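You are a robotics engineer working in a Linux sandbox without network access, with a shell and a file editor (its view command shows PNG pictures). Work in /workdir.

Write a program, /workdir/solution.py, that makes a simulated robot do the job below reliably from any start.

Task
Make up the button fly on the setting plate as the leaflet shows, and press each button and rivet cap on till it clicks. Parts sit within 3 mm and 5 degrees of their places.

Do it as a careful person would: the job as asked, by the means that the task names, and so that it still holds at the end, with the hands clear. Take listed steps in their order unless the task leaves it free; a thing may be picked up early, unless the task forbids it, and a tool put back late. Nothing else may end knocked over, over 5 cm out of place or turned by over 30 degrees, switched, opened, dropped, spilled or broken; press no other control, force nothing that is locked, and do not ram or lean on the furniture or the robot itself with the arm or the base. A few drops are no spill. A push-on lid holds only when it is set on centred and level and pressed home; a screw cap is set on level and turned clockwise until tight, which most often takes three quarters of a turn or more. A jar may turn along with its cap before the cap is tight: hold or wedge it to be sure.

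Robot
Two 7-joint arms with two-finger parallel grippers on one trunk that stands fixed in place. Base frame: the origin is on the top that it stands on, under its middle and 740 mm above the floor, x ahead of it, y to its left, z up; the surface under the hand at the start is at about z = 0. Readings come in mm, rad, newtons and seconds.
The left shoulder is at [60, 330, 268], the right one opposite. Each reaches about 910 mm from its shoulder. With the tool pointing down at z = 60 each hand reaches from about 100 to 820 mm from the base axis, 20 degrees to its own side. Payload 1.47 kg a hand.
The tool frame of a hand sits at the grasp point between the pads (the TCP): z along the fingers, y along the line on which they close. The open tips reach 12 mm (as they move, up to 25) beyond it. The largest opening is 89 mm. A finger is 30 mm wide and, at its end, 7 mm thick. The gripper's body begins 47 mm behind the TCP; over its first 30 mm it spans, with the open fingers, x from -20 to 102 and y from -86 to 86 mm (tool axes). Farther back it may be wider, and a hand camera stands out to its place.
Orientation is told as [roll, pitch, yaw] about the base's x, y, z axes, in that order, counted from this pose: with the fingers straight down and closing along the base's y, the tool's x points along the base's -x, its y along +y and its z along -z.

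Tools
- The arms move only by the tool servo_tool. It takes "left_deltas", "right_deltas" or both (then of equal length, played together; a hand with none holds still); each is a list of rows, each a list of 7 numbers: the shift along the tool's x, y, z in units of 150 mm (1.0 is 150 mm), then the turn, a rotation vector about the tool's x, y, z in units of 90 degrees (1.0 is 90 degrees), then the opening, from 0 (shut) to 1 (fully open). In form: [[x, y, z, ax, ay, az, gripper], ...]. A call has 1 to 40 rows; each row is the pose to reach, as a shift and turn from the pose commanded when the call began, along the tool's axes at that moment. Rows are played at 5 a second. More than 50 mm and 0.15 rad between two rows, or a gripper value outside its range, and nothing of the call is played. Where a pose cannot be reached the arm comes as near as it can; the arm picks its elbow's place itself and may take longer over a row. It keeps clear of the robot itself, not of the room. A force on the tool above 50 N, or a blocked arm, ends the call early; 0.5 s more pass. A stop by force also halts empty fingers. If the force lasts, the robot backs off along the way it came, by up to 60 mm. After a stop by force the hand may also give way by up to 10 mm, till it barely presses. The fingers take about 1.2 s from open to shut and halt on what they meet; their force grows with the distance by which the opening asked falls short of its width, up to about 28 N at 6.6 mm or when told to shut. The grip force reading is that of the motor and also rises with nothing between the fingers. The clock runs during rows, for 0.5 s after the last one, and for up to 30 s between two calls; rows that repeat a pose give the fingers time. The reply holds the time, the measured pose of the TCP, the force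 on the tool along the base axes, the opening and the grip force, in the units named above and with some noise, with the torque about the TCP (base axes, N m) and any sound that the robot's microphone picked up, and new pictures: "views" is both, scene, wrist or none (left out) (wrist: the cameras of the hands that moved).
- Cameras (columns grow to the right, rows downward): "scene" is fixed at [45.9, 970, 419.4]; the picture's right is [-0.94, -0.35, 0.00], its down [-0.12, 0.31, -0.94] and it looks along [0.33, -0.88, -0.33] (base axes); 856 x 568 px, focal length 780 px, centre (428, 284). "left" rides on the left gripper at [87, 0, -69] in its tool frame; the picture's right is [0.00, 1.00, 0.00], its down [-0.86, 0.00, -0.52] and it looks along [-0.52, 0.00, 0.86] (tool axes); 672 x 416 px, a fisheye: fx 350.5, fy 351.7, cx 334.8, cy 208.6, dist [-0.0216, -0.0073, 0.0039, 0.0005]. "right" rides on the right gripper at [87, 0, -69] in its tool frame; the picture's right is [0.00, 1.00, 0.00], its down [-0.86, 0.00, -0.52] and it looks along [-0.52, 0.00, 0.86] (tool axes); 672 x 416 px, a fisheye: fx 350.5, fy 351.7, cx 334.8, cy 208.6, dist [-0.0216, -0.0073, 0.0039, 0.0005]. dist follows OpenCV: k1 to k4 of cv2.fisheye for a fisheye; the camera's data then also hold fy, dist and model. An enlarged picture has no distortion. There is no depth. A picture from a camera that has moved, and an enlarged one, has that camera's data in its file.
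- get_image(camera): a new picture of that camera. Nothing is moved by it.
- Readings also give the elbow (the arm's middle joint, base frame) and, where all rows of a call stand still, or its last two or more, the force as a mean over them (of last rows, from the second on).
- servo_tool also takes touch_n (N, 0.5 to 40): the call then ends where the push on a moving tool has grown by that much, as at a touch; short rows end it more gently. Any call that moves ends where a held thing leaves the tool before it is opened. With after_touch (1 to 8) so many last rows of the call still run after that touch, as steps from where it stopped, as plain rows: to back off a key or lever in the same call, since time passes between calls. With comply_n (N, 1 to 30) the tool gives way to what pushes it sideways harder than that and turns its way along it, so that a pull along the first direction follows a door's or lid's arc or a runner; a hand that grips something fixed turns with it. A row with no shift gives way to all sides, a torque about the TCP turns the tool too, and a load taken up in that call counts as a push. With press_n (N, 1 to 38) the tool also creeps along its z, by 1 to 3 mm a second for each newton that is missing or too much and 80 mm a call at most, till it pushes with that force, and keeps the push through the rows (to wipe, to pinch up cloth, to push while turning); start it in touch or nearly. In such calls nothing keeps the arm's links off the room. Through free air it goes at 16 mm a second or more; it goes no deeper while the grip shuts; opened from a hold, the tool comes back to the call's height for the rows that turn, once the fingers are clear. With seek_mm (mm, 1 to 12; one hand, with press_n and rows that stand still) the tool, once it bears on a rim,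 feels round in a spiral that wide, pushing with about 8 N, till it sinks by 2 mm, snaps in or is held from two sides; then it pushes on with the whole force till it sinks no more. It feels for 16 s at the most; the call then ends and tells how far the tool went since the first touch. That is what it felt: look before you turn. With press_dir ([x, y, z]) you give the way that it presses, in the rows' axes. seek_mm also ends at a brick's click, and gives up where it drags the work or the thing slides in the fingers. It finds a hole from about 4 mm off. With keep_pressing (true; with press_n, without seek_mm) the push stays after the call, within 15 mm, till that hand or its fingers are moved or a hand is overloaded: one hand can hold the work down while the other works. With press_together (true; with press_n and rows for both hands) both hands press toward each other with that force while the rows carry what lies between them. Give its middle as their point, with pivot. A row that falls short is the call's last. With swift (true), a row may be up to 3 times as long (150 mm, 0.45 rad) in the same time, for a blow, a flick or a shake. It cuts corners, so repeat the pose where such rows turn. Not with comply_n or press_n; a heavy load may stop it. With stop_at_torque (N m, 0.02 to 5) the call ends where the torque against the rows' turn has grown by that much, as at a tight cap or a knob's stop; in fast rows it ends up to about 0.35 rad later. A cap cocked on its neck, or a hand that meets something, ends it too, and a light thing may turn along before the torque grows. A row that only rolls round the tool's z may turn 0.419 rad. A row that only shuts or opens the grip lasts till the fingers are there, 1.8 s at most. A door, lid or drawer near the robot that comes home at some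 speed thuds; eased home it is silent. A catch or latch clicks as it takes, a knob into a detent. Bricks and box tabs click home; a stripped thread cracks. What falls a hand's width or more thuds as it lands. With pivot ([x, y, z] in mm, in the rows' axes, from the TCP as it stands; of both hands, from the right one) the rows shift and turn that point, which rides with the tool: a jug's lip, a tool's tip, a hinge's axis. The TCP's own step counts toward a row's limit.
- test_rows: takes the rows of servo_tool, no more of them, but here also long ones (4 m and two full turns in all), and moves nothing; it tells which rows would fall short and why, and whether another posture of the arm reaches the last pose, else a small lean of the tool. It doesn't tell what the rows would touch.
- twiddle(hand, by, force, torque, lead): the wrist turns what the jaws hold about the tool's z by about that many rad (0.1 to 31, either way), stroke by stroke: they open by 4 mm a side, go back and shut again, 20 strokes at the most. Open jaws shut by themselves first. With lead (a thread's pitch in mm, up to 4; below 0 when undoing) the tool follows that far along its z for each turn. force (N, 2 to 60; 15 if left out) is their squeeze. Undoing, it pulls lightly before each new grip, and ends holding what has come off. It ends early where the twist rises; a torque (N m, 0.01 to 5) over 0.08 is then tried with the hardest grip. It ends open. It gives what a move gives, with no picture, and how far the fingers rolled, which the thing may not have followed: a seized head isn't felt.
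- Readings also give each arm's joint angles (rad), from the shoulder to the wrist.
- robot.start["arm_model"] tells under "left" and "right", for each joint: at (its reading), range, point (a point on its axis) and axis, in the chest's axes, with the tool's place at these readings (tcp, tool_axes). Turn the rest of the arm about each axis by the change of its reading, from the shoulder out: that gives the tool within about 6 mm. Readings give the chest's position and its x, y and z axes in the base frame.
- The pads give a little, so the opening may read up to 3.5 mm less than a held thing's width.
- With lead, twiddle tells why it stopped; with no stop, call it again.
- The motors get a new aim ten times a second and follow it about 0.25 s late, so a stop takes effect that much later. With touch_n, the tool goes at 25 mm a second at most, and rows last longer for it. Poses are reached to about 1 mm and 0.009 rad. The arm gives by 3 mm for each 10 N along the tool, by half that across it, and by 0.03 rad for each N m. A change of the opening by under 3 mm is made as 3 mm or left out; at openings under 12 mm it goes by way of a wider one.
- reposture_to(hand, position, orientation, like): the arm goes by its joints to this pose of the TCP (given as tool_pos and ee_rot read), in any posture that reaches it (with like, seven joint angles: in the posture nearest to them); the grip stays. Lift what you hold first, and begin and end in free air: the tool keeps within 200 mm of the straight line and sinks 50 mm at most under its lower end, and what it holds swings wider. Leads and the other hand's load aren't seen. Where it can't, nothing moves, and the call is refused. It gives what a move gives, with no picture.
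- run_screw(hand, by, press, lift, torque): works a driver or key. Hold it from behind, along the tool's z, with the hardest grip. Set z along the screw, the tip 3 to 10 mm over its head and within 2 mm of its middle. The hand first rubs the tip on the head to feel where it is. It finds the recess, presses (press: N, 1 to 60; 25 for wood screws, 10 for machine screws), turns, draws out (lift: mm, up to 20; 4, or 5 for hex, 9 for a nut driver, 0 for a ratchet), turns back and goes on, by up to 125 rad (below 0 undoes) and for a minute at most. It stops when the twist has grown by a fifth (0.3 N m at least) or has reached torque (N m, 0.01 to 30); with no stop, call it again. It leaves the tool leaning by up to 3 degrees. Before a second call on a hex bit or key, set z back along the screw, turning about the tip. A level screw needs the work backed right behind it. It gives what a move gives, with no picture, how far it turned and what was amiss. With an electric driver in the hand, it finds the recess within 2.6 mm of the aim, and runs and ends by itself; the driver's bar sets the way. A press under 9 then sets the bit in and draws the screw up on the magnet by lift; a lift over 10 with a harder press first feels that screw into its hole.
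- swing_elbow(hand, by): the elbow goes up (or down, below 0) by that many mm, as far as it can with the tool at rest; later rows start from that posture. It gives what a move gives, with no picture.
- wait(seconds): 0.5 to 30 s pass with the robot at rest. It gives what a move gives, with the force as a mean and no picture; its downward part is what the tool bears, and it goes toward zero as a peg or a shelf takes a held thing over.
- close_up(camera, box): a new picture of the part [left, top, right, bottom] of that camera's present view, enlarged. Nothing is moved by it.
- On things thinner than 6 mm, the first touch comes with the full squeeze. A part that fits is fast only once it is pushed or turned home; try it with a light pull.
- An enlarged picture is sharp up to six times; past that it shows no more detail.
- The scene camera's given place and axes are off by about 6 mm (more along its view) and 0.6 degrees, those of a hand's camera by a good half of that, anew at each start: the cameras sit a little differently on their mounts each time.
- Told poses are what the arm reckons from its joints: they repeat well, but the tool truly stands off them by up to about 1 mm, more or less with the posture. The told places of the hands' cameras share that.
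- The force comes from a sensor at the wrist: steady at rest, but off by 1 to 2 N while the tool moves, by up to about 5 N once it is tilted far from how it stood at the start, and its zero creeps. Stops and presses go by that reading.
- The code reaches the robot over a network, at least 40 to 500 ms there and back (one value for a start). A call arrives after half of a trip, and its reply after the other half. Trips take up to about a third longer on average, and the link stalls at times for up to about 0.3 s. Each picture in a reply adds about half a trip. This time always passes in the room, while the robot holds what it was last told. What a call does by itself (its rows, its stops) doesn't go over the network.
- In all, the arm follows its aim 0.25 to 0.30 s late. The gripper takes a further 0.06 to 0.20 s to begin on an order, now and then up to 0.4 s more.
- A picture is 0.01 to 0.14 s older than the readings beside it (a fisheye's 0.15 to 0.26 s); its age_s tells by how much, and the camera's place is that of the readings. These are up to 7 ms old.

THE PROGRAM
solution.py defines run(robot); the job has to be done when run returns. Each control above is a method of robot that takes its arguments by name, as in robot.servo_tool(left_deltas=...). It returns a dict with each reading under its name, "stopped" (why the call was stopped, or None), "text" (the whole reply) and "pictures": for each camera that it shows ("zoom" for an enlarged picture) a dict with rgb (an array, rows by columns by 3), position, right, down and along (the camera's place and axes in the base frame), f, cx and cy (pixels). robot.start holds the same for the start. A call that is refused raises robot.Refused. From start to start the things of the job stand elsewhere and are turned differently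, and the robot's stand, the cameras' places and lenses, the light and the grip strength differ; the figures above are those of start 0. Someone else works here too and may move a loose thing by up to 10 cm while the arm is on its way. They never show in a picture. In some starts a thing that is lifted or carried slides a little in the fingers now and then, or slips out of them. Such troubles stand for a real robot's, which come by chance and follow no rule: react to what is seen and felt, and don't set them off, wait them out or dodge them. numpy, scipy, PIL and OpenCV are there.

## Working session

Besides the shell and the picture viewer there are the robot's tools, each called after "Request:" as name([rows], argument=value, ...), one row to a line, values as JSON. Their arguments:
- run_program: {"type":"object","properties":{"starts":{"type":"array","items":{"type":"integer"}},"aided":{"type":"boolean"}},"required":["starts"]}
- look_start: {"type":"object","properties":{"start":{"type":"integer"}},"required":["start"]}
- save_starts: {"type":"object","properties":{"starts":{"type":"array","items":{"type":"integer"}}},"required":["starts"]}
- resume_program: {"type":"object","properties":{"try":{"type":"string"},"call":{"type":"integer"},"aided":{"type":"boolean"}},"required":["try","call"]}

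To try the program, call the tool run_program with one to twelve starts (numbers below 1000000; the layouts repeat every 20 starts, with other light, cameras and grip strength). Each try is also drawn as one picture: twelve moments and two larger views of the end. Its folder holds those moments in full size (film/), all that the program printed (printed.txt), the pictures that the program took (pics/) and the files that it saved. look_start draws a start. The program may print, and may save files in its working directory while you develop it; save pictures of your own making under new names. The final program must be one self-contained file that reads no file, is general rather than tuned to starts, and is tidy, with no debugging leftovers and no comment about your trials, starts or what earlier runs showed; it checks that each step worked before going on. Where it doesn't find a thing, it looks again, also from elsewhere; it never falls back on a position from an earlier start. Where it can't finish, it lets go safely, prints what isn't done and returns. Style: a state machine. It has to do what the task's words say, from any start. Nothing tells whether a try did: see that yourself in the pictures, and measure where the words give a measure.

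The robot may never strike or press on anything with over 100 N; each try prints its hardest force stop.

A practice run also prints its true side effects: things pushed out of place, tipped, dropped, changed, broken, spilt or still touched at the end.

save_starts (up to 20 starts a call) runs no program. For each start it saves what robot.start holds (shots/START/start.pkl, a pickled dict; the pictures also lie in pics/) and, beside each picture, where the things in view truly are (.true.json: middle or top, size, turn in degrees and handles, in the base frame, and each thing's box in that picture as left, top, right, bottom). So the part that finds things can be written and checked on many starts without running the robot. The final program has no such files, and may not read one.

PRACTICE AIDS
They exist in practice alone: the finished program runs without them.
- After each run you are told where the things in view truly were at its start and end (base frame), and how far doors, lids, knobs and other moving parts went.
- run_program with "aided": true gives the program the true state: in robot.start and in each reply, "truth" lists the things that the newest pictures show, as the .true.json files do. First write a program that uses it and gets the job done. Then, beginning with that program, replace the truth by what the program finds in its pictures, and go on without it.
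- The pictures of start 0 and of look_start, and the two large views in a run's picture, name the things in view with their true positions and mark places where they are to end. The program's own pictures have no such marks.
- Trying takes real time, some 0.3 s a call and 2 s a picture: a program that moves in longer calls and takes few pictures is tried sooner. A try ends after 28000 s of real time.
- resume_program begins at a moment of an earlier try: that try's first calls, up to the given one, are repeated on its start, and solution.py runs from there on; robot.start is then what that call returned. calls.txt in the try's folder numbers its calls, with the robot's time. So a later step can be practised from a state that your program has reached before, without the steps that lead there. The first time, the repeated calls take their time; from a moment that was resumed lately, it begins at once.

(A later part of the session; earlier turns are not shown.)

```bash
cd /workdir && cat dev/src/50_plan.py dev/src/60_find.py
```

```text
# --------------------------------------------------------------------------------------------
# Planning moves and grips
# --------------------------------------------------------------------------------------------

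CLUTTER_TOP = 38.0  # nothing that lies on the table is higher
HOVER = 50.0  # the height of the fingertips, or of what they hold, between jobs
PARKED = np.array([1.25, 0.1, -1.22, 1.5, 0.0, 1.65, 0.0])
SET_DOWN_LEAN = (-25 * DEGREE, 76 * DEGREE)  # of the tool; above 0 its camera is on top


def lowest(poses, points):
    return apply(poses, points)[..., 2].min(axis=-1)


def opening_for(width):
    return max(width + 8, 14) if width < 25 else width + 13


def holds_of_turned(shape, direct):
    """Ways to hold a small part: square on to fit it, or else to stand it up somewhere."""
    if direct:
        asides = (9, 10.5) if shape in PINS else (0, 3, -3, 6, -6, 9, -9, 11, -11)
        choices = itertools.product(shape.bands[:1], [0.0], asides, [shape.bite, shape.bite - 1])
    else:
        asides = (0, 4, -4, 7, -7, 9, -9, 10.5, -10.5, 11.5, -11.5, 12.5, -12.5)
        choices = itertools.product(shape.bands, spread(np.pi, 5 * DEGREE), asides, (2.3, 3, 4, 5.5))
    for (height, width), pitch, aside, bite in choices:
        tool = (shift(height * UP) @ DOWN @ turn("y", pitch)
                @ shift((-aside, 0, bite - finger_reach(width))))
        cloud = apply(inverse(tool), shape.cloud)
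        x, y, z = cloud.T
        if ((abs(x) < FINGER_HALF + 0.7) & (abs(y) > width / 2 + 0.2) & (z < 26)).any():
            continue  # a wider part of it would come between the pads
        if direct:
            cost = 0.15 * abs(aside - asides[0]) + 3 * (shape.bite - bite)
        else:
            lean = np.clip(pitch, *SET_DOWN_LEAN)
            tilt, setting = abs(pitch - lean), DOWN @ turn("y", lean)
            corners = [(side * FINGER_HALF, 0, finger_reach(width)) for side in (-1, 1)]
            fall = max(0, lowest(setting, cloud) - lowest(setting, corners))
            cost = (15 + 12 * (tilt > shape.steady) + 12 * tilt + abs(pitch) + 0.6 * fall
                    + 0.5 * max(0, abs(aside) - 9) + 2 * max(0, 3 - bite))
        yield tool, width, cost


def holds_of_flat(shape):
    """Ways to hold the denim or the patch by two opposite edges."""
    if shape is DENIM:
        spans = [(0, 42, y, abs(y + 57) / 20) for y in (-57, -45, -76, -120)]
    else:
        spans = [(0, 68, y, abs(y) / 4) for y in (0, 7, -7, 14, -14, 20, -20)]
        spans += [(np.pi / 2, 34, y, 3 + abs(y) / 4) for y in (0, 12, -12)]
    for (yaw, width, along_it, cost), way, past in itertools.product(spans, (-1, 1), (1.2, 0.2, -0.6)):
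        tool = (turn("z", yaw) @ shift((0, along_it, finger_reach(width) - shape.thickness - past))
                @ turn("z", way * np.pi / 2) @ DOWN)
        yield tool, width, cost + 3 * (1.2 - past)


@functools.lru_cache(maxsize=None)
def holds_of(shape, direct):
    """Tool poses in the part's frame, with their widths and costs."""
    holds = holds_of_turned(shape, direct) if shape in SMALL else holds_of_flat(shape)
    return [np.array(column) for column in zip(*holds)]


class Grip:
    def __init__(self, arm, pose, hover, width, direct, cost):
        self.arm, self.pose, self.hover = arm, pose, hover
        self.width, self.direct, self.cost = width, direct, cost


class Planner:
    """Chooses poses that an arm reaches with room to spare, and takes it there.

    One arm works at a time; the other waits in its parked posture.
    """

    def __init__(self, bench, arms):
        self.bench, self.arms = bench, arms

    def other(self, arm):
        return next(other for other in self.arms if other is not arm)

    def obstacles(self, arm, without=None, others_joints=PARKED):
        tools, centres = self.other(arm).chain.balls(others_joints[None])
        links = [pillar(shift(centre), radius, -radius, radius)
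                 for centre, radius in zip(centres[0], Chain.RADII)]
        return Solids(self.bench.blocks(without) + links
                      + [Block(tools[0], (-40, -86, -150), (105, 86, 25), 30)])

    @staticmethod
    def room(arm, joints, solids, opening):
        """The tool's poses in these postures, and the room to spare round the hand and links."""
        tools, links = arm.chain.balls(joints)
        centres, radii = hand_balls(opening)
        hand = apply(tools, centres)
        moving = np.hstack([links[:, Chain.UPPER_ARM.stop:], hand])
        sizes = np.append(Chain.RADII[Chain.UPPER_ARM.stop:] + 10, radii + 2)
        tail = Chain.WRIST.start - Chain.UPPER_ARM.stop
        own = (length(moving[:, tail:, None] - links[:, None, Chain.UPPER_ARM])
               - sizes[tail:, None] - Chain.RADII[Chain.UPPER_ARM])
        return tools, np.minimum((solids.distance(moving) - sizes).min(axis=1), own.min(axis=(1, 2)))

    def reach(self, arm, poses, solids, opening):
        """Postures for these poses, and the effort of each: infinite where there is none."""
        joints, solved = arm.chain.solve(poses)
        elbow, wrist = joints[:, 3], abs(joints[:, 5])
        strain = (8 * np.maximum(0, elbow - 2.8) + 8 * np.maximum(0, 1.1 - elbow)
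                  + 4 * np.maximum(0, 0.25 - wrist))
        effort = 0.5 * abs(joints - arm.joints).max(axis=1) + strain
        free = solved & (self.room(arm, joints, solids, opening)[1] > 0)
        return joints, np.where(free, effort, np.inf)

    def route(self, arm, end):
        """Postures to pass through on the way to this one."""
        solids = self.obstacles(arm, others_joints=self.other(arm).joints)
        tips = np.vstack([finger_points(arm.width, arm.width)[::6], arm.load])

        def spare(joints):
            tools, room = self.room(arm, joints, solids, arm.width)
            points = apply(tools, tips)
            gaps = np.minimum(solids.distance(points) - 6, points[..., 2] - CLUTTER_TOP - 4)
            return tools, np.minimum(room, gaps.min(axis=1))

        ends = np.array([arm.joints, end, (arm.joints + end) / 2])
        tools, room = spare(ends)
        allowed = min(0, room[0] - 1, room[1] - 1)
        tools[2, 2, 3] = tools[:2, 2, 3].mean()
        raised, solved = arm.chain.solve(
            (shift(np.outer((12, 50, 120, 220), UP))[:, None] @ tools).reshape(-1, 4, 4))
        neutral = [(swing, 0, 0, 2.0, 0, 1.14, ends[2, 6]) for swing in (0.2, 0.6, 1.0)]
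        stops = np.vstack([raised[solved], neutral])
        stops = np.vstack([ends[:2], stops[spare(stops)[1] > 0]])
        heights = arm.chain.forward(stops)[0][:, 2, 3]
        costs = abs(stops[:, None] - stops).max(axis=2) + 0.5 + heights / 200

        @functools.lru_cache(maxsize=None)
        def is_clear(first, second):
            count = 3 + int(abs(stops[first] - stops[second]).max() / 0.05)
            passed, gaps = spare(np.linspace(stops[first], stops[second], count))
            places = passed[:, :3, 3]
            stray = length(places - np.linspace(places[0], places[-1], count)).max()
            sink = min(heights[first], heights[second]) - places[:, 2].min()
            return gaps.min() >= allowed and stray < 160 and sink < 35

        paths = [list(zip((0, *vias), (*vias, 1))) for count in range(4)
                 for vias in itertools.permutations(range(2, len(stops)), count)]
        for legs in sorted(paths, key=lambda legs: sum(costs[leg] for leg in legs)):
            if all(is_clear(*leg) for leg in legs):
                return [stops[second] for _, second in legs[:-1]]
        raise Setback(f"no free way for the {arm.side} arm")

    def _go(self, arm, goal, joints):
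        for via in self.route(arm, joints):
            arm.swing(arm.chain.forward(via[None])[0][0], via)
        arm.swing(goal, joints)

    def park(self, arm):
        if not arm.parked:
            joints = np.append(PARKED[:6], np.clip(arm.joints[6], -2.6, 2.6))
            self._go(arm, arm.chain.forward(joints[None])[0][0], joints)
            arm.parked = True

    def travel(self, arm, goal):
        self.park(self.other(arm))
        self._go(arm, goal, arm.chain.solve(goal[None])[0][0])

    def look_at(self, point, distance, slant, penalty=None, arms=None):
        """Bring a camera to see a point from this far and this slant; gives the arm that does.

        penalty(eyes, joints) adds a cost to each viewpoint.
        """
        yaws, sights = (a.ravel() for a in np.meshgrid(full_turn(24), np.radians((7, 15, 24))))
        rays = distance * np.stack([-np.sin(sights), 0 * sights, np.cos(sights)], axis=1)
        choices = []
        for arm in arms or self.arms:
            poses = (shift(point) @ turn("z", yaws) @ DOWN @ turn("y", sights - slant)
                     @ shift(-arm.mount[:3, 3] - rays))
            solids = self.obstacles(arm)
            joints, costs = self.reach(arm, poses, solids, arm.width)
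            eyes, tips = (poses @ arm.mount)[:, :3, 3], apply(poses, finger_points(0, arm.width))
            costs += abs(sights - slant) + 3 * (sights.max() - sights) + 5 * arm.parked
            costs += 3 * self.bench.supports().hide(eyes, point)
            costs += penalty(eyes, joints) if penalty else 0
            costs[np.minimum(solids.distance(tips) - 12, tips[..., 2] - HOVER).min(axis=1) < 0] = np.inf
            choices.append((costs.min(), arm, poses[costs.argmin()]))
        cost, arm, pose = min(choices, key=lambda choice: choice[0])
        if not np.isfinite(cost):
            raise NoViewpoint("no camera can be brought to see that place")
        self.travel(arm, pose)
        arm.rest()
        return arm

    def grip(self, arm, part, direct):
        """The best way for this arm to take the part, or None."""
        holds, widths, costs = holds_of(part.shape, direct)
        frames = part.pose[None]
        if part.shape in SMALL:
            upright = tilt_of(part.pose) < 0.01
            frame = turn("z", yaw_of(self.bench.mat.pose)) if upright else along(part.pose[:3, 2])
            spins = full_turn(24 if upright and not direct else 72)
            frames = shift(part.pose[:3, 3]) @ frame @ turn("z", spins)
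        poses = (frames[:, None] @ holds).reshape(-1, 4, 4)
        lean, roll = tilt_of(poses @ DOWN), abs(poses[:, 2, 1])
        costs = np.tile(costs, len(frames)) + 2 * lean + 8 * roll
        keep = (lean < (25 if direct else 50) * DEGREE) & (roll < 0.35)
        if not keep.any():
            return None
        poses, widths, costs = poses[keep], np.tile(widths, len(frames))[keep], costs[keep]
        backs = np.maximum(25, (HOVER - lowest(poses, finger_points(17, 17)[::6])) / -poses[:, 2, 2])
        if part.shape not in SMALL:
            backs += 45
        hovers = poses @ shift(np.outer(-backs, UP))

        solids = self.obstacles(arm, part)
        _, samples, like = np.unique(np.rint(100 * poses[:, :3, :3].reshape(-1, 9)).astype(int),
                                     axis=0, return_index=True, return_inverse=True)
        efforts = sum(self.reach(arm, stops[samples], solids, opening_for(widths.max()))[1]
                      for stops in (poses, hovers)) / 2
        eyes = (hovers[samples] @ arm.mount)[:, :3, 3]
        efforts += 1.5 * self.bench.supports(part).hide(
            eyes[:, None], apply(part.pose, part.shape.cloud)).mean(axis=1) ** 0.5
        costs += efforts[like.ravel()]

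        nearby, best = solids.near(part.middle, part.shape.radius + 45), None
        for width in np.unique(widths):
            fingers = finger_points(width, opening_for(width))
            fingers = np.vstack([fingers, fingers[::3] - 14 * UP])
            order = np.flatnonzero((widths == width) & np.isfinite(costs))
            order = order[np.argsort(costs[order])]
            for chunk in np.split(order, np.arange(200, len(order), 200)):
                if not len(chunk) or (best and best.cost < costs[chunk[0]]):
                    break
                gaps = nearby.distance(apply(poses[chunk], fingers)).min(axis=1)
                totals = np.where(gaps > 0.4, costs[chunk] + np.maximum(0, 2.2 - gaps) ** 2, np.inf)
                if totals.min() < (best.cost if best else np.inf):
                    k = chunk[totals.argmin()]
                    best = Grip(arm, poses[k], hovers[k], width, direct, totals.min())
        return best

    def lowering(self, arm, poses, cloud, opening, costs=0.0):
        """Of these poses, the best to come straight down to, as (cost, pose, pose above it)."""
        low = lowest(poses, np.vstack([cloud, finger_points(opening, opening)]))
        hovers = shift(np.outer(np.maximum(HOVER - low, 20), UP)) @ poses
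        solids = self.obstacles(arm)
        costs = costs + sum(self.reach(arm, stops, solids, opening)[1] for stops in (poses, hovers)) / 2
        return costs.min(), poses[costs.argmin()], hovers[costs.argmin()]

    def fitting(self, arm, shape, seat, in_hand, width):
        """How this arm can put the part that it holds like this in its seat."""
        spins = full_turn(36 if shape in SMALL else 2 if shape is PATCH else 1)
        poses = seat @ turn("z", spins) @ inverse(in_hand)
        costs = 0.0
        if shape in (BUTTON, CAP):  # the arm gives way outward under load: let a pad take that
            costs = 2 * abs(poses[:, :3, 0] @ unit((seat[:3, 3] - arm.chain.shoulder) * (1, 1, 0)))
        return self.lowering(arm, poses, apply(in_hand, shape.cloud), width, costs)

    def standing_up(self, arm, shape, in_hand):
        """How this arm can set the small part that it holds down as upright as can be."""
        spots = apply(self.bench.mat.pose, grid(spread(120, 20), spread(300, 20)).reshape(-1, 3))
        spots[:, 2] = self.bench.level_at(spots)
        even = (self.bench.level_at(spots[:, None] + 28 * circle(8)) == spots[:, 2:]).all(axis=1)
        things = [block for part in self.bench.loose + self.bench.fitted for block in part.blocks()]
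        things += Part(DENIM, self.bench.plate.pose).blocks() + self.bench.rests
        space = Solids(things).distance(spots)
        ranges = np.array([length((spots - other.chain.shoulder)[:, :2]) for other in self.arms])
        costs = (np.maximum(0, abs(ranges - 480) - 130).sum(axis=0) / 20
                 + np.maximum(0, 55 - space) / 6 + 99 * (~even | (space < 22)))
        chosen = []
        for k in np.argsort(costs):
            if costs[k] < 99 and all(length(spots[k] - spots[other]) > 50 for other in chosen):
                chosen.append(k)
        pitch = np.arctan2(in_hand[0, 2], -in_hand[2, 2])
        leans = np.clip(pitch, *SET_DOWN_LEAN) * np.array([1, 0.94, 0.86, 0.7])
        spot, yaw, lean = (a.ravel() for a in np.meshgrid(chosen[:8], full_turn(24), leans))
        poses = turn("z", yaw) @ DOWN @ turn("y", lean) @ shift(-apply(in_hand, shape.middle))
        cloud = apply(in_hand, shape.cloud)
        low = lowest(poses, np.vstack([cloud, finger_points(arm.width, arm.width)]))
        poses = shift(spots[spot] - np.outer(low, UP)) @ poses
        return self.lowering(arm, poses, cloud, arm.width + 12, costs[spot] + 15 * abs(pitch - lean))


# --------------------------------------------------------------------------------------------
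# Finding things
# --------------------------------------------------------------------------------------------

LEVEL = (30, 30, 0.02, 1e-4, 1e-4, 0.2)  # slack of a thing known to lie level at its height
FREE = (5, 5, 5, 0.3, 0.3, 0.3)


def stoutest(matches):
    return max(matches, key=lambda match: match.evidence)


class Finder:
    """Looks for the things on the table and keeps the bench up to date."""

    def __init__(self, bench, planner):
        self.bench, self.planner = bench, planner
        self.searches = 0

    def look(self, arm, points=None, margin=0.0, without=None):
        return arm.view(arm.shot(points, margin), self.bench.supports(without).blocks)

    def find_furniture(self, view):
        """Find the plate, the mat under it and the leaflet behind it in a view from high up."""
        below = view.eye + view.camera[:3, 2] * (PLATE_TOP - view.eye[2]) / view.camera[2, 2] / 2
        below[2] = PLATE_TOP
        plate = fit(PLATE, guess_holed(PLATE, below, 300, view), [view], LEVEL, 2)
        square = turn("z", yaw_of(plate.pose))
        middle = apply(plate.pose, PLATE.middle) * (1, 1, 0)
        rough = guess_outline(MAT, [shift(middle + MAT.thickness * UP) @ square], 90, view)
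        mat = fit(MAT, rough, [view], LEVEL, 2)
        behind = (mat.pose @ shift((MAT.high[0] + 60, 0, LEAFLET.thickness - MAT.thickness))
                  @ turn("z", spread(6, 1) * DEGREE) @ turn("y", -LEAFLET_SLOPE))
        leaflet = fit(LEAFLET, guess_outline(LEAFLET, behind, 80, view), [view], LEVEL, 2)
        if min(plate.share, mat.share, leaflet.share) < 0.45:
            return False
        self.bench.plate = self.bench.plate or Part(PLATE, plate.pose)
        self.bench.mat, self.bench.leaflet = Part(MAT, mat.pose), Part(LEAFLET, leaflet.pose)
        return True

    def calibrate(self, arm, sets_frame):
        """Find how the camera sits on the hand, from views of the plate's rings all round."""
        plate, sightings = self.bench.plate, []
        rings = apply(plate.pose, PLATE.holes)
        middle = (rings.min(axis=0) + rings.max(axis=0)) / 2
        rolls = np.linspace(2.3, -2.3, 5) * np.sign(arm.joints[6])
        for roll, distance in zip(rolls, (220, 330, 220, 330, 220)):
            self.planner.look_at(middle, distance, 15 * DEGREE, arms=[arm],
                                 penalty=lambda _, joints: 3 * abs(joints[:, 6] - roll))
            shot = arm.shot(rings, 22)
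            view = arm.view(shot, [])
            match = fit(PLATE, guess_holed(PLATE, middle, 120, view), [view], FREE, 1.5)
            if match.share > 0.6:
                seen = view.sees(apply(match.pose, PLATE.holes))
                rays = apply(inverse(view.camera) @ match.pose, PLATE.holes[seen])
                sightings.append((shift(arm.bias) @ shot[1], PLATE.holes[seen], unit(rays)))
        if len(sightings) < 4:
            raise Setback(f"the {arm.side} camera does not make out the plate's rings")

        def poses(errors):
            return (nudged(arm.told_mount, errors[:3], errors[3:6] / 200, arm.told_mount[:3, 3]),
                    nudged(plate.pose, np.append(errors[6:8], 0), UP * errors[8] / 200, middle))

        def misses(errors):
            mount, pose = poses(errors)
            return np.concatenate([np.cross(apply(inverse(tool @ mount) @ pose, holes), rays).ravel()
                                   for tool, holes, rays in sightings] + [errors[:6] / 30])

        solution = least_squares(misses, np.zeros(9), loss="soft_l1", f_scale=0.3)
        arm.mount, pose = poses(solution.x)
        if sets_frame:
            plate.pose = pose
        else:
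            arm.correct(-np.append(solution.x[6:8], 0))

    def _merit(self, match):
        """A small part's evidence, with a premium for standing upright on something."""
        supports = self.bench.supports()
        sunk = max(0, -supports.distance(apply(match.pose, match.shape.cloud)).min() - 1.5)
        level = self.bench.level_at(match.pose[:3, 3] + 1.5 * circle(4))
        standing = tilt_of(match.pose) < 6 * DEGREE and abs(match.pose[2, 3] - level).min() < 2
        return match.evidence + 5 * standing - 3 * sunk

    def identify(self, point, views, metal):
        """The small part that shows at this point of the last view, or None."""
        sight = (views[-1].eye - point) / (views[-1].eye - point)[2]
        levels = np.unique(self.bench.level_at(point + grid(spread(24, 8), spread(24, 8))))
        places = [(point + sight * (level + 5 - point[2]), level) for level in levels]
        places = [(place, level) for place, level in places
                  if level in self.bench.level_at(place + 6 * circle(8))] or places
        slack = (3, 3, 0.5 if len(views) == 1 else 2, 0.2, 0.2, 0.2)
        matches = []
        for axes in ([UP], directions(250)):
            matches += [fit(shape, pose, views, slack, 0.6)
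                        for shape in SMALL if shape.metal == metal for place, level in places
                        for pose in guess_turned(shape, axes, place, views, level)]
            best = max(matches, key=self._merit)
            if best.share > 0.72 and tilt_of(best.pose) < 6 * DEGREE:
                break
        return self._stood(best, views[-1]) if best.share > 0.5 else None

    def _stood(self, match, view):
        """Fit a part that lies flat on its face again, with its height and tilt known."""
        shape, tilt = match.shape, tilt_of(match.pose)
        if min(tilt, np.pi - tilt) > 5 * DEGREE:
            return match
        middle = apply(match.pose, shape.middle)
        rises = self.bench.level_at(middle + 2 * circle(4)) + shape.height / 2 - middle[2]
        rise, sight = rises[abs(rises).argmin()], view.eye - middle
        if abs(rise) > 1.6:
            return match
        pose = (shift(middle + sight * rise / sight[2]) @ along(UP if tilt < 1 else -UP)
                @ shift(-shape.middle))
        return fit(shape, pose, [view], LEVEL, 0.4)

    def identify_flat(self, shape, point, view):
        """The denim or the patch that shows round this point, or None."""
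        sight = (view.eye - point) / (view.eye - point)[2]
        best = stoutest(
            fit(shape, guess_holed(shape, point + sight * (level + shape.thickness - point[2]),
                                   shape.radius + 15, view), [view], (9, 9, 9, 0.1, 0.1, 0.1), 2)
            for level in (0, MAT.thickness, PLATE_TOP))
        return best if best.share > 0.55 else None

    def _moved_aside(self, point, view):
        """A view of a small part from another side than this one."""
        def penalty(eyes, _):
            return 12 * np.maximum(0, 0.55 - length(unit(eyes - point) - unit(view.eye - point)))

        return self.look(self.planner.look_at(point, 190, 27 * DEGREE, penalty), point, 20)

    def refit(self, part, view):
        """Bring the part's pose up to date with a new view. Tells whether it is still there."""
        if part.shape in SMALL:
            self._trim_mat(part.middle, view)
            sights = [unit(old.eye - part.middle) @ unit(view.eye - part.middle) for old in part.views]
            views = [part.views[np.argmin(sights)], view] if part.views else [view]
            match = self.identify(part.middle, views, part.shape.metal)
        else:
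            views, match = [view], fit(part.shape, part.pose, [view], (5, 5, 2, 0.03, 0.03, 0.1), 2)
            match = match if match.share > 0.55 else None
        if match:
            part.shape, part.pose, part.views = match.shape, match.pose, views
        return match is not None

    def _trim_mat(self, point, view):
        """Where the mat's edge is close by, take its place from the same view as the part's."""
        mat = self.bench.mat
        if abs((abs(apply(inverse(mat.pose), point)) - MAT.high)[:2].max()) < 22:
            match = fit(MAT, mat.pose, [view], (1, 1, 0.02, 1e-4, 1e-4, 1e-4), 0.8)
            mat.pose = match.pose if match.share > 0.55 else mat.pose

    def study(self, part):
        """Look at a fallen part from a second side. Tells whether it is still there."""
        return self.refit(part, self._moved_aside(part.middle, part.views[-1]))

    def _scan(self, arm, wanted):
        """Take a picture and add the new parts in it to the bench; gives the view."""
        bench, wide, close_ups = self.bench, self.look(arm), []
        reach = wide.eye[2]
        points = apply(shift(wide.eye * (1, 1, 0)) @ turn("z", yaw_of(bench.mat.pose)),
                       grid(spread(reach + 30, 1), spread(reach + 30, 1), 10))
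        for shape in {DENIM, PATCH} & set(wanted()):
            for point in find_swatches(wide, points, shape):
                if shape in wanted() and not self._is_known(point):
                    view = self.look(arm, point, shape.radius + 20)
                    match = self.identify_flat(shape, point, view)
                    if match and view.sees(apply(match.pose, shape.holes)).mean() > 0.8:
                        bench.add(Part(shape, match.pose, [view]))
        doubts = 0
        for _, point in find_spots(wide, points):
            if length((point - wide.eye)[:2]) > reach or self._is_known(point, wide.eye):
                continue
            if doubts > 5 or not set(SMALL) & set(wanted()):
                break
            shown = [view for view in close_ups if view.sees(point, 16 / view.grain(point))]
            view = shown[0] if shown else self.look(arm, point, 30)
            close_ups.append(view)
            match = self.identify(point, [view], metal_at(view, point))
            doubts += match is None
            if match and not self._is_known(apply(match.pose, match.shape.middle)):
                bench.add(Part(match.shape, match.pose, [view]))
        return wide

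    def _is_known(self, point, eye=None):
        """Whether what shows at this point is accounted for, or lies where no hand gets."""
        bench = self.bench
        sight = UP if eye is None else unit(eye - point)
        marks = list(apply(bench.plate.pose, PLATE.holes))
        for part in bench.loose + bench.fitted:
            marks += [part.middle] if part.shape in SMALL else list(apply(part.pose, part.shape.holes))
        return (length(np.cross(np.array(marks) - point, sight)).min() < 9 or point[0] < 0
                or Solids(bench.bounds + bench.fixed[1:]).distance(point) < 5)

    def search(self, near, wanted):
        """Look over the table, beginning near a point, till no shape is `wanted()` any more."""
        cells = grid(np.arange(30, 620, 20), np.arange(-430, 560, 20), 12).reshape(-1, 3)
        cells = cells[~self.bench.supports().hide(cells + FAR * UP, cells + 20 * UP)]
        untried, target = np.ones(len(cells), bool), np.append(near[:2], 10)
        slant = (6, 20, 12)[self.searches % 3] * DEGREE
        self.searches += 1
        for _ in range(16):
            try:
                wide = self._scan(self.planner.look_at(target, 290, slant), wanted)
                unseen = ~wide.sees(cells + 12 * UP, 20) | (
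                    length((cells - wide.eye)[:, :2]) > 0.85 * wide.eye[2])
            except NoViewpoint:
                unseen = np.ones(len(cells), bool)
            untried &= length(cells - target) > 70
            cells, untried = cells[unseen], untried[unseen]
            if not wanted() or not untried.any():
                return
            gains = (length(cells[:, None] - cells) < 130).sum(axis=1) * untried
            target = cells[(gains / (150 + length(cells - near)) ** 2).argmax()]
```

```bash
cd /workdir; cat dev/truth.py; cat dev/t_small.py; cat dev/pic.py; cat dev/mont.py
```

```text
import json,glob,numpy as np
def things(s):
    out={}
    for f in glob.glob(f'/workdir/shots/{s%20}/pics/*.true.json'):
        for t in json.load(open(f))['things']: out[(t['name'],tuple(t['centre']))]=t
    return list(out.values())
if __name__=='__main__':
    for s in range(20):
        T=things(s); p=[t for t in T if t['name']=='leather patch'][0]['centre']; o=np.array([p[0]-94,p[1]+271.4])
        print(s,o,[(t['name'],(np.array(t['centre'][:2])-o).round().tolist(),t['size'],t['yaw']) for t in T if t['name'] not in('button tack','rivet post','jeans button','rivet cap','leather patch','denim fly piece')])
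        print('   ',' '.join('%s(%d,%d,%d%s)'%(t['name'].split()[1][0],*t['centre'],'/%d'%t['tilt'] if t['tilt'] else '') for t in T if t['name'] in('button tack','rivet post','jeans button','rivet cap')))
import sys,pickle,time; sys.path.insert(0,'/workdir/dev')
for f in ('00_head','10_shapes','20_vision'): exec(open(f'/workdir/dev/src/{f}.py').read())
from pic import load; from mont import mont
np.set_printoptions(suppress=True,precision=2,linewidth=200)
cal=pickle.load(open('/workdir/dev/cal4.pkl','rb'))
class No:
    def hide(s,e,p): return np.zeros(p.shape[:-1],bool)
def view(path):
    d=load(path); C=np.array([d['right'],d['down'],d['along']]).T; T=np.eye(4); T[:3,3]=d['position']+C@cal[:3]; T[:3,:3]=C@Rotation.from_rotvec(cal[3:6]).as_matrix()
    v=View(d,T,No()); v.rgb=d['rgb']; return v
def draw(v,shape,pose,size=280):
    im=v.rgb[:,:,::-1].copy(); P,t,w=shape.outline(pose,v.eye)
    for u in v.pixels(P[v.sees(P)]): cv2.circle(im,tuple((u*16).astype(int)),16,(0,255,0),-1,16,4)
    return cv2.getRectSubPix(im,(size,size),tuple(v.pixels(apply(pose,shape.middle))))
if __name__=='__main__':
    out=[]
    for metal,pt,ns,lv in (('copper',(435,-183,6),(58,63),0),('brass',(324,-98,14),(65,68),9),('steel',(326,-147,15),(75,77),9),('copper',(361,-171,13),(79,82),9),('copper',(326,25,16),(86,89),9),('brass',(138,-56,5),(95,97),0)):
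      V=[view('/workdir/runs/004_start2/pics/%03d_zoom'%n) for n in ns]
      for vs in (V[:1],V):
        res=[];t=time.time()
        for sh in SMALL:
            if sh.metal!=metal: continue
            for g in guess_turned(sh,directions(250),np.array(pt)+[2.,-2,0],vs,[0,9]):
                p,s=fit(sh,g,vs,[3,3,.5,.3,.3,.3],.6); res.append((s.mean(),sh,p))
        res.sort(key=lambda r:-r[0]); print(pt,len(vs),round(time.time()-t,1),[(round(float(s),2),sh.name,apply(p,sh.middle).round(1).tolist(),int(tilt_of(p)/DEGREE)) for s,sh,p in res[:3]])
        out.append(draw(vs[-1],*res[0][1:]))
    cv2.imwrite('/workdir/dev/m1.png',mont(out,6))
import json,cv2,numpy as np
def load(p):
    p=p[:-4] if p.endswith('.png') else p
    d=json.load(open(p+'.json'))
    for k in ('position','right','down','along','dist'):
        if k in d: d[k]=np.array(d[k])
    d['rgb']=cv2.imread(p+'.png')[:,:,::-1].copy(); return d
def proj(d,P):
    v=(np.asarray(P,float)-d['position'])@np.array([d['right'],d['down'],d['along']]).T
    if d.get('model')=='fisheye':
        r=np.hypot(v[...,0],v[...,1])+1e-9; t=np.arctan2(r,v[...,2]); k=d['dist']
        s=t*(1+k[0]*t**2+k[1]*t**4+k[2]*t**6+k[3]*t**8)/r
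    else: s=1/v[...,2]
    return np.stack([d['cx']+d['f']*s*v[...,0],d['cy']+d.get('fy',d['f'])*s*v[...,1]],-1)
def ortho(d,x0,x1,y0,y1,z,res):
    X,Y=np.meshgrid(np.arange(x1,x0,-res),np.arange(y1,y0,-res),indexing='ij')
    u=proj(d,np.stack([X,Y,0*X+z],-1)).astype(np.float32)
    return cv2.remap(d['rgb'],u[...,0],u[...,1],cv2.INTER_LINEAR)
import cv2,sys,numpy as np
def mont(ims,cols,scale=1.0):
    ims=[cv2.resize(i,None,fx=scale,fy=scale,interpolation=cv2.INTER_AREA if scale<1 else cv2.INTER_CUBIC) for i in ims]
    h=max(i.shape[0] for i in ims);w=max(i.shape[1] for i in ims)
    rows=(len(ims)+cols-1)//cols
    o=np.zeros((rows*h,cols*w,3),np.uint8)
    for k,i in enumerate(ims):
        o[k//cols*h:k//cols*h+i.shape[0],k%cols*w:k%cols*w+i.shape[1]]=i
    return o
if __name__=='__main__':
    out,cols,scale=sys.argv[1],int(sys.argv[2]),float(sys.argv[3])
    ims=[]
    for f in sys.argv[4:]:
        i=cv2.imread(f); cv2.putText(i,f[-30:],(5,20),0,0.6,(0,255,0),2); ims.append(i)
    cv2.imwrite(out,mont(ims,cols,scale))
```

View /workdir/start0/pics/000_scene.png

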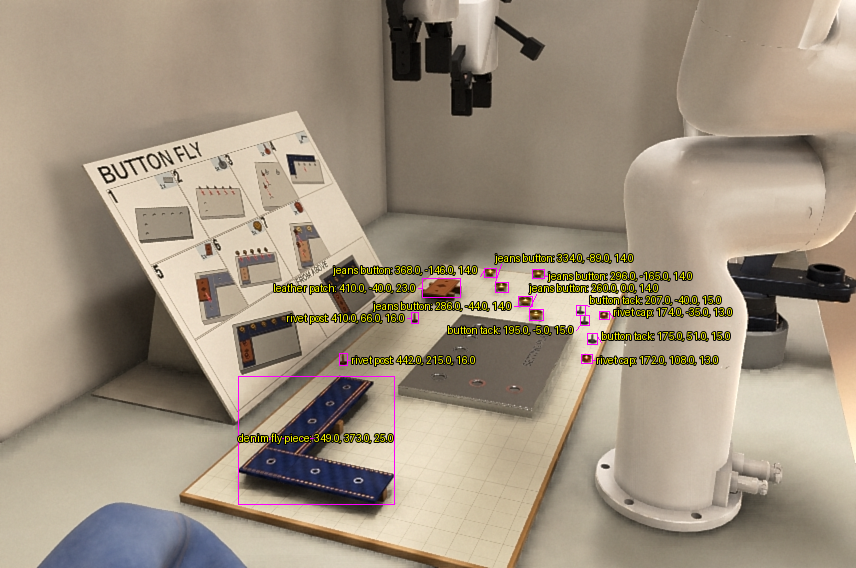

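View /workdir/start0/pics/000_left.png

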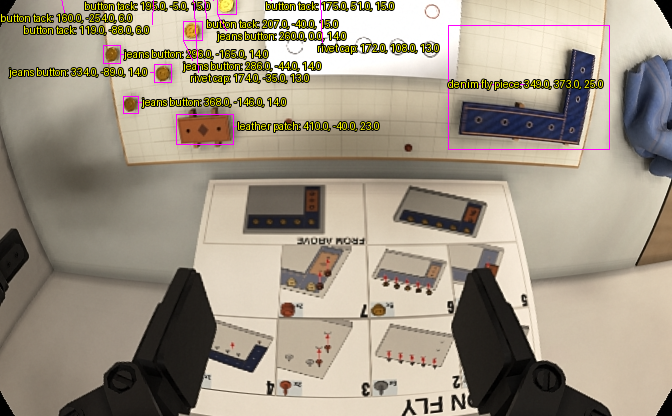

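```bash
cd /workdir && cat solution.py | head -220; ls runs/005_start2; head -c 3000 runs/005_start2/calls.txt; cat shots/0/pics/*scene.true.json | head -c 3000
```

```text
import numpy as np, cv2, pickle
from scipy.spatial.transform import Rotation as Rot
np.set_printoptions(suppress=True, precision=3, linewidth=200)
R0 = np.diag([-1., 1., -1.])
def down(yaw=0., pitch=0., roll=0.):
    return Rot.from_euler('xyz', [roll,pitch,yaw]).as_matrix() @ R0
class Arm:
    def __init__(s, robot, side, st):
        s.r, s.side, s.st = robot, side, st
        s.g = min(1., st['last'][side+'_width']/89.)
        s.cp, s.cR = s.p, s.R
    @property
    def p(s): return np.array(s.st['last'][s.side+'_tool_pos'], float)
    @property
    def R(s): return Rot.from_euler('xyz', s.st['last'][s.side+'_ee_rot']).as_matrix() @ R0
    def go(s, p=None, R=None, w=None, step=40., hold=0, **kw):
        p0, Ra = s.cp, s.cR
        p = p0 if p is None else np.array(p, float); R = Ra if R is None else R
        if w is not None: s.g = w/89.
        d = Ra.T@(p-p0); rv = Rot.from_matrix(Ra.T@R).as_rotvec()
        n = int(max(1, np.ceil(np.linalg.norm(d)/step), np.ceil(np.linalg.norm(rv)/0.14)))
        rows = [list(d*k/n/150)+list(rv*k/n/(np.pi/2))+[s.g] for k in range(1, n+1)]
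        rows += [rows[-1]]*hold
        rep = s.r.servo_tool(**{s.side+'_deltas': [[float(x) for x in r] for r in rows]}, **kw)
        s.st['last'] = rep
        s.cp, s.cR = p, R
        print(s.side, 'go', np.round(p,1), 'err', s.p-p, Rot.from_matrix(s.R@R.T).as_rotvec(), 'F',rep[s.side+'_contact_force'], 'w',rep[s.side+'_width'],rep[s.side+'_gripper_force'], (rep['stopped'] or '')[:70], rep['clock'])
        odd=[l for l in rep['text'].split('\n') if not l.startswith(('left','right','chest','clock','stopped'))]
        if odd: print('   ',odd)
        if rep['stopped'] or np.linalg.norm(s.p-p)>3: s.cp, s.cR = s.p, s.R; print('   at', s.p, rep[s.side+'_joint angles'])
        return rep
    def zoom(s, P, half):
        c = s.R.T@(np.array(P,float)-s.p)-np.array([87.8,1.2,-68.6])
        v = np.array([c[1], -0.8567*c[0]-0.5158*c[2], -0.5158*c[0]+0.8567*c[2]])
        r = np.hypot(v[0],v[1]); th=np.arctan2(r,v[2]); th*=1-0.0216*th**2
        u = np.array([334.8,208.6])+351*th*v[:2]/r; h=max(35,351*half/np.linalg.norm(v))
        return s.r.close_up(camera=s.side, box=[int(max(0,u[0]-h)),int(max(0,u[1]-h)),int(min(672,u[0]+h)),int(min(416,u[1]+h))])
    def view(s,P,R,d,**kw):
        cam=np.array([87.8,1.2,-68.6])+d*np.array([-0.5158,0,0.8567])
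        return s.go(np.array(P,float)-R@cam,R,**kw)
class Kin:
    def __init__(s, m, chest):
        s.q0=np.array(m['at']); s.lim=np.array(m['range']); s.pt=np.array(m['point'])+chest
        s.ax=np.array(m['axis']); s.ax/=np.linalg.norm(s.ax,axis=1)[:,None]
        s.tcp=np.array(m['tcp'])+chest; s.Rt=np.array(m['tool_axes']).T
    def fk(s,q):
        R=np.eye(3); t=np.zeros(3); P=[];A=[]
        Rs=Rot.from_rotvec(s.ax*(np.array(q)-s.q0)[:,None]).as_matrix()
        for i in range(7):
            P.append(R@s.pt[i]+t); A.append(R@s.ax[i])
            t=t+R@(s.pt[i]-Rs[i]@s.pt[i]); R=R@Rs[i]
        return R@s.tcp+t, R@s.Rt, np.array(P), np.array(A)
    def ik(s,p,R,q):
        q=np.array(q,float)
        for it in range(100):
            x,Rq,P,A=s.fk(q)
            e=np.r_[(p-x)/300,Rot.from_matrix(R@Rq.T).as_rotvec(),-0.05*q[2]]
            J=np.vstack([np.cross(A,x-P).T/300,A.T,0.05*np.eye(7)[2]])
            d=np.linalg.solve(J.T@J+1e-4*np.eye(7),J.T@e); q+=d*min(1,0.4/np.abs(d).max())
            if np.abs(d).max()<1e-4: break
        q[6]=(q[6]+np.pi)%(2*np.pi)-np.pi
        return q
def post(a,p,R):
    k=Kin(a.r.start['arm_model'][a.side],np.array(a.r.start['chest position']))
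    q=k.ik(np.array(p,float),R,a.st['last'][a.side+'_joint angles'])
    rpy=Rot.from_matrix(R@R0).as_euler('xyz')
    rep=a.r.reposture_to(hand=a.side,position=[float(x) for x in p],orientation=[float(x) for x in rpy],like=[float(x) for x in q])
    a.st['last']=rep; a.cp,a.cR=np.array(p,float),R
    print('post',p,q,'->',rep[a.side+'_joint angles'],a.p-p,rep['clock'],rep['stopped'],[l for l in rep['text'].split('\n') if not l.startswith(('left_','right_','chest','clock'))])
def run(robot):
    st={'last':robot.start}
    L=Arm(robot,'left',st); A=Arm(robot,'right',st)
    L.go([330,300,300],down())
    post(L,[380,420,250],down(-np.pi/2))
    post(A,[330,-50,120],down())
    def exact(a,p):
        p=np.array(p,float); a.go(p)
        for i in range(4):
            e=p-a.p
            if np.hypot(*e[:2])<.3: break
            a.go(a.cp+e*0.8)
        print('  exact',a.p-p)
    C=np.array([315.3,230.1])
    for k,(src,dst,err) in enumerate((((195,-5),(0,0),0),((207,-40),(0,-38),1.),((326,-147),(0,-76),2.),((391,64),(-45,0),0),((326,25),(-87,0),.7))):
        print('PART',k)
        ox=9; x,y=src
        A.go([x+ox,y,70],down(),w=16,hold=4); A.go([x+ox,y,37.5],step=5); A.go(w=0); 
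        if k==0: A.zoom([x,y,12],20)
        A.go([x+ox,y,75],step=10,hold=2); A.zoom(A.p+[-ox,0,-27],14)
        t=C+dst+[ox,err]; A.go([*t,75]); exact(A,[*t,53]); A.zoom(A.p+[-ox,0,-27],14)
        A.go(A.cp-[0,0,8],step=.5,touch_n=2)
        if A.p[2]>48.7:
            A.go(hold=4,press_n=8,seek_mm=3); A.cp=A.p; print('  now',A.p)
        A.go(w=12); A.go(A.p+[0,0,35],step=8,hold=2); A.zoom([*(C+dst),23],14)
    A.go([330,-50,100]); A.go([420,-250,100])
    print('DENIM')
    L.go([394.5,393,90],w=62,hold=3,views='wrist'); exact(L,[394.5,393,46]); L.go(w=36); L.go([394.5,393,85],step=8,hold=2,views='wrist')
    t=C+[0,-57]; L.go([*t,85]); exact(L,[*t,60]); robot.get_image(camera='left')
    L.go(L.cp-[0,0,20],step=.8,touch_n=4,views='wrist'); L.go(w=60); L.go([*t,110],step=10,hold=2,views='wrist'); L.go([380,420,250])
    print('PATCH')
    A.go([410,-40,90],w=84,hold=3); exact(A,[410,-40,39]); A.go(w=62); A.go([410,-40,85],step=8,hold=2,views='wrist')
    t=C+[-66,0]; A.go([*t,85],down(-np.pi/2)); exact(A,[*t,57]); A.zoom([*t,38],45)
    A.go(A.cp-[0,0,18],step=.8,touch_n=4); A.go(w=80); A.go([*t,90],step=10,hold=2,views='wrist')
    for k,(src,dst,w,h,err) in enumerate((((260,0),(0,0),19,4,0),((324,-98),(0,-38),19,4,1.2),((451,-130),(0,-76),19,4,0),((361,-171),(-45,0),12,1.8,0))):
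        print('BUTTON',k)
        x,y=src
        A.go([x,y,80],down(),w=w+12,hold=4); exact(A,[x,y,34.4+h]); A.go(w=0); A.go([x,y,80],step=10)
        t=C+dst+[0,err]; A.go([*t,80]); exact(A,[*t,62+h]); A.zoom(A.p+[0,0,-27],18)
        A.go(A.cp-[0,0,16],step=.6,touch_n=3)
        if k in (0,1):
            A.go(A.cp-[0,0,20],step=.5,touch_n=36)
        elif k==3:
            A.go(hold=15,press_n=36); A.cp=A.p; print('  now',A.p)
        else:
            A.go(w=w+10); A.go([*t,70],step=8); A.zoom([*t,30],18); A.go(w=0); A.go([*t,55],step=.6,touch_n=3); A.go(A.cp-[0,0,20],step=.5,touch_n=36)
        A.go(w=w+10); A.go([*t,85],step=8,hold=2); A.zoom([*t,30],18)
    A.go([300,100,150],hold=2,views='both')
calls.txt
film
film.png
pics
printed.txt
solution.py
1 2.8 s servo_tool
2 9.4 s reposture_to
3 16.4 s reposture_to
4 19.0 s servo_tool
5 21.4 s servo_tool
6 23.4 s servo_tool
7 23.8 s close_up
8 26.4 s servo_tool
9 26.8 s close_up
10 29.6 s servo_tool
11 30.9 s servo_tool
12 32.2 s servo_tool
13 32.7 s close_up
14 37.0 s servo_tool
15 38.4 s servo_tool
16 40.8 s servo_tool
17 41.4 s close_up
18 45.1 s servo_tool
19 47.5 s servo_tool
20 49.4 s servo_tool
21 51.6 s servo_tool
22 52.1 s close_up
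23 54.9 s servo_tool
24 56.3 s servo_tool
25 57.5 s servo_tool
26 58.7 s servo_tool
27 60.0 s servo_tool
28 61.3 s servo_tool
29 61.8 s close_up
30 64.9 s servo_tool
31 76.6 s servo_tool
32 78.6 s servo_tool
33 81.0 s servo_tool
34 81.6 s close_up
35 85.5 s servo_tool
36 87.9 s servo_tool
37 89.8 s servo_tool
38 92.1 s servo_tool
39 92.5 s close_up
40 95.4 s servo_tool
41 96.5 s servo_tool
42 97.8 s servo_tool
43 99.0 s servo_tool
44 99.5 s close_up
45 102.9 s servo_tool
46 116.0 s servo_tool
47 117.3 s servo_tool
48 119.8 s servo_tool
49 120.3 s close_up
50 122.9 s servo_tool
51 125.3 s servo_tool
52 127.1 s servo_tool
53 129.3 s servo_tool
54 129.8 s close_up
55 132.3 s servo_tool
56 133.5 s servo_tool
57 134.8 s servo_tool
58 135.2 s close_up
59 139.0 s servo_tool
60 140.4 s servo_tool
61 142.8 s servo_tool
62 143.3 s close_up
63 146.6 s servo_tool
64 149.1 s servo_tool
65 150.8 s servo_tool
66 153.1 s servo_tool
67 153.5 s close_up
68 156.1 s servo_tool
69 157.2 s servo_tool
70 158.4 s servo_tool
71 159.7 s servo_tool
72 160.9 s servo_tool
73 162.1 s servo_tool
74 162.6 s close_up
75 165.9 s servo_tool
76 167.4 s servo_tool
77 169.9 s servo_tool
78 170.5 s close_up
79 173.6 s servo_tool
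80 176.0 s servo_tool
81 178.7 s servo_tool
82 180.2 s servo_tool
83 181.5 s servo_tool
84 182.7 s servo_tool
85 184.0 s servo_tool
86 185.2 s servo_tool
87 187.4 s servo_tool
88 189.8 s servo_tool
89 193.2 s servo_tool
90 194.3 s servo_tool
91 195.6 s servo_tool
92 197.7 s servo_tool
93 199.0 s servo_tool
94 200.3 s servo_tool
95 200.8 s get_image
96 204.2 s servo_tool
97 206.0 s servo_tool
98 208.6 s servo_tool
99 212.3 s servo_tool
100 215.2 s servo_tool
101 216.6 s servo_tool
102 217.8 s servo_tool
103 219.0 s servo_tool
104 220.3 s servo_tool
105 221.6 s servo_tool
106 224.0 s servo_tool
107 226.6 s servo_tool
108 230.2 s servo_tool
109 231.4 s servo_tool
110 231.9 s close_up
111 236.7 s servo_tool
112 238.2 s servo_tool
113 240.7 s servo_tool
114 245.2 s servo_tool
115 246.7 s servo_tool
116 247.9 s servo_tool
117 249.1 s servo_tool
118 250.3 s servo_tool
119 251.5 s servo_tool
120 253.3 s servo_tool
121 255.4 s servo_tool
122 257.6 s servo_tool
123 258.9 s servo_tool
124 259.5 s close_up
125 265.5 s servo_tool
126 274.6 s servo_tool
127 277.1 s servo_tool
128 279.6 s servo_tool
129 280.1 s close_up
130 284.0 s servo_tool
131 285.3 s servo_tool
132 286.6 s servo_tool
133 287.9 s servo_tool
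134 289.1 s servo_tool
135 290.4 s servo_tool
136 292.2 s servo_tool
137 294.2 s servo_tool
138 297.0 s servo_tool
139 298.2 s ser{"time_s": 0.0, "things": [{"name": "button tack", "centre": [195.0, -5.0, 15.0], "size": [12.0, 12.0, 12.0], "yaw": -90.0, "tilt": 0, "foot_top_z": [9.0, 21.0], "box": [580, 315, 589, 325]}, {"name": "button tack", "centre": [207.0, -40.0, 15.0], "size": [12.0, 12.0, 12.0], "yaw": -90.0, "tilt": 0, "foot_top_z": [9.0, 21.0], "box": [576, 305, 585, 315]}, {"name": "button tack", "centre": [175.0, 51.0, 15.0], "size": [12.0, 12.0, 12.0], "yaw": 143.0, "tilt": 0, "foot_top_z": [9.0, 21.0], "box": [587, 333, 597, 344]}, {"name": "button tack", "centre": [160.0, -254.0, 6.0], "size": [12.0, 12.0, 12.0], "yaw": -168.0, "tilt": 0, "foot_top_z": [0.0, 12.0]}, {"name": "button tack", "centre": [119.0, -88.0, 6.0], "size": [12.0, 12.0, 12.0], "yaw": -116.0, "tilt": 0, "foot_top_z": [0.0, 12.0]}, {"name": "rivet post", "centre": [442.0, 215.0, 16.0], "size": [10.0, 10.0, 14.0], "yaw": -3.0, "tilt": 0, "foot_top_z": [9.0, 23.0], "box": [339, 353, 347, 365]}, {"name": "rivet post", "centre": [410.0, 66.0, 16.0], "size": [10.0, 10.0, 14.0], "yaw": 9.0, "tilt": 0, "foot_top_z": [9.0, 23.0], "box": [411, 312, 418, 323]}, {"name": "denim fly piece", "centre": [349.0, 373.0, 25.0], "size": [196.0, 133.0, 4.0], "yaw": -90.0, "tilt": 0, "foot_top_z": [23.0, 27.0], "box": [238, 376, 394, 504]}, {"name": "leather patch", "centre": [410.0, -40.0, 23.0], "size": [34.0, 68.0, 3.0], "yaw": 0.0, "tilt": 0, "foot_top_z": [21.0, 24.0], "box": [422, 278, 460, 297]}, {"name": "jeans button", "centre": [260.0, 0.0, 14.0], "size": [19.0, 19.0, 10.0], "yaw": -90.0, "tilt": 0, "foot_top_z": [9.0, 20.0], "box": [529, 309, 543, 320]}, {"name": "jeans button", "centre": [296.0, -165.0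, 14.0], "size": [19.0, 19.0, 10.0], "yaw": -21.0, "tilt": 0, "foot_top_z": [9.0, 20.0], "box": [532, 269, 544, 278]}, {"name": "jeans button", "centre": [286.0, -44.0, 14.0], "size": [19.0, 19.0, 10.0], "yaw": -25.0, "tilt": 0, "foot_top_z": [9.0, 20.0], "box": [518, 296, 532, 306]}, {"name": "jeans button", "centre": [368.0, -146.0, 14.0], "size": [19.0, 19.0, 10.0], "yaw": -168.0, "tilt": 0, "foot_top_z": [9.0, 20.0], "box": [484, 268, 496, 277]}, {"name": "jeans button", "centre": [334.0, -89.0, 14.0], "size": [19.0, 19.0, 10.0], "yaw": -128.0, "tilt": 0, "foot_top_z": [9.0, 20.0], "box": [495, 282, 508, 292]}, {"name": "rivet cap", "centre": [172.0, 108.0, 13.0], "size": [12.0, 12.0, 7.0], "yaw": 134.0, "tilt": 0, "foot_top_z": [9.0, 16.0], "box": [581, 354, 592, 363]}, {"name": "rivet cap", "centre": [174.0, -35.0, 13.0], "size": [12.0, 12.0, 7.0], "yaw": 4.0, "tilt": 0, "foot_top_z": [9.0, 16.0], "box": [599, 311, 609, 319]}]}
```

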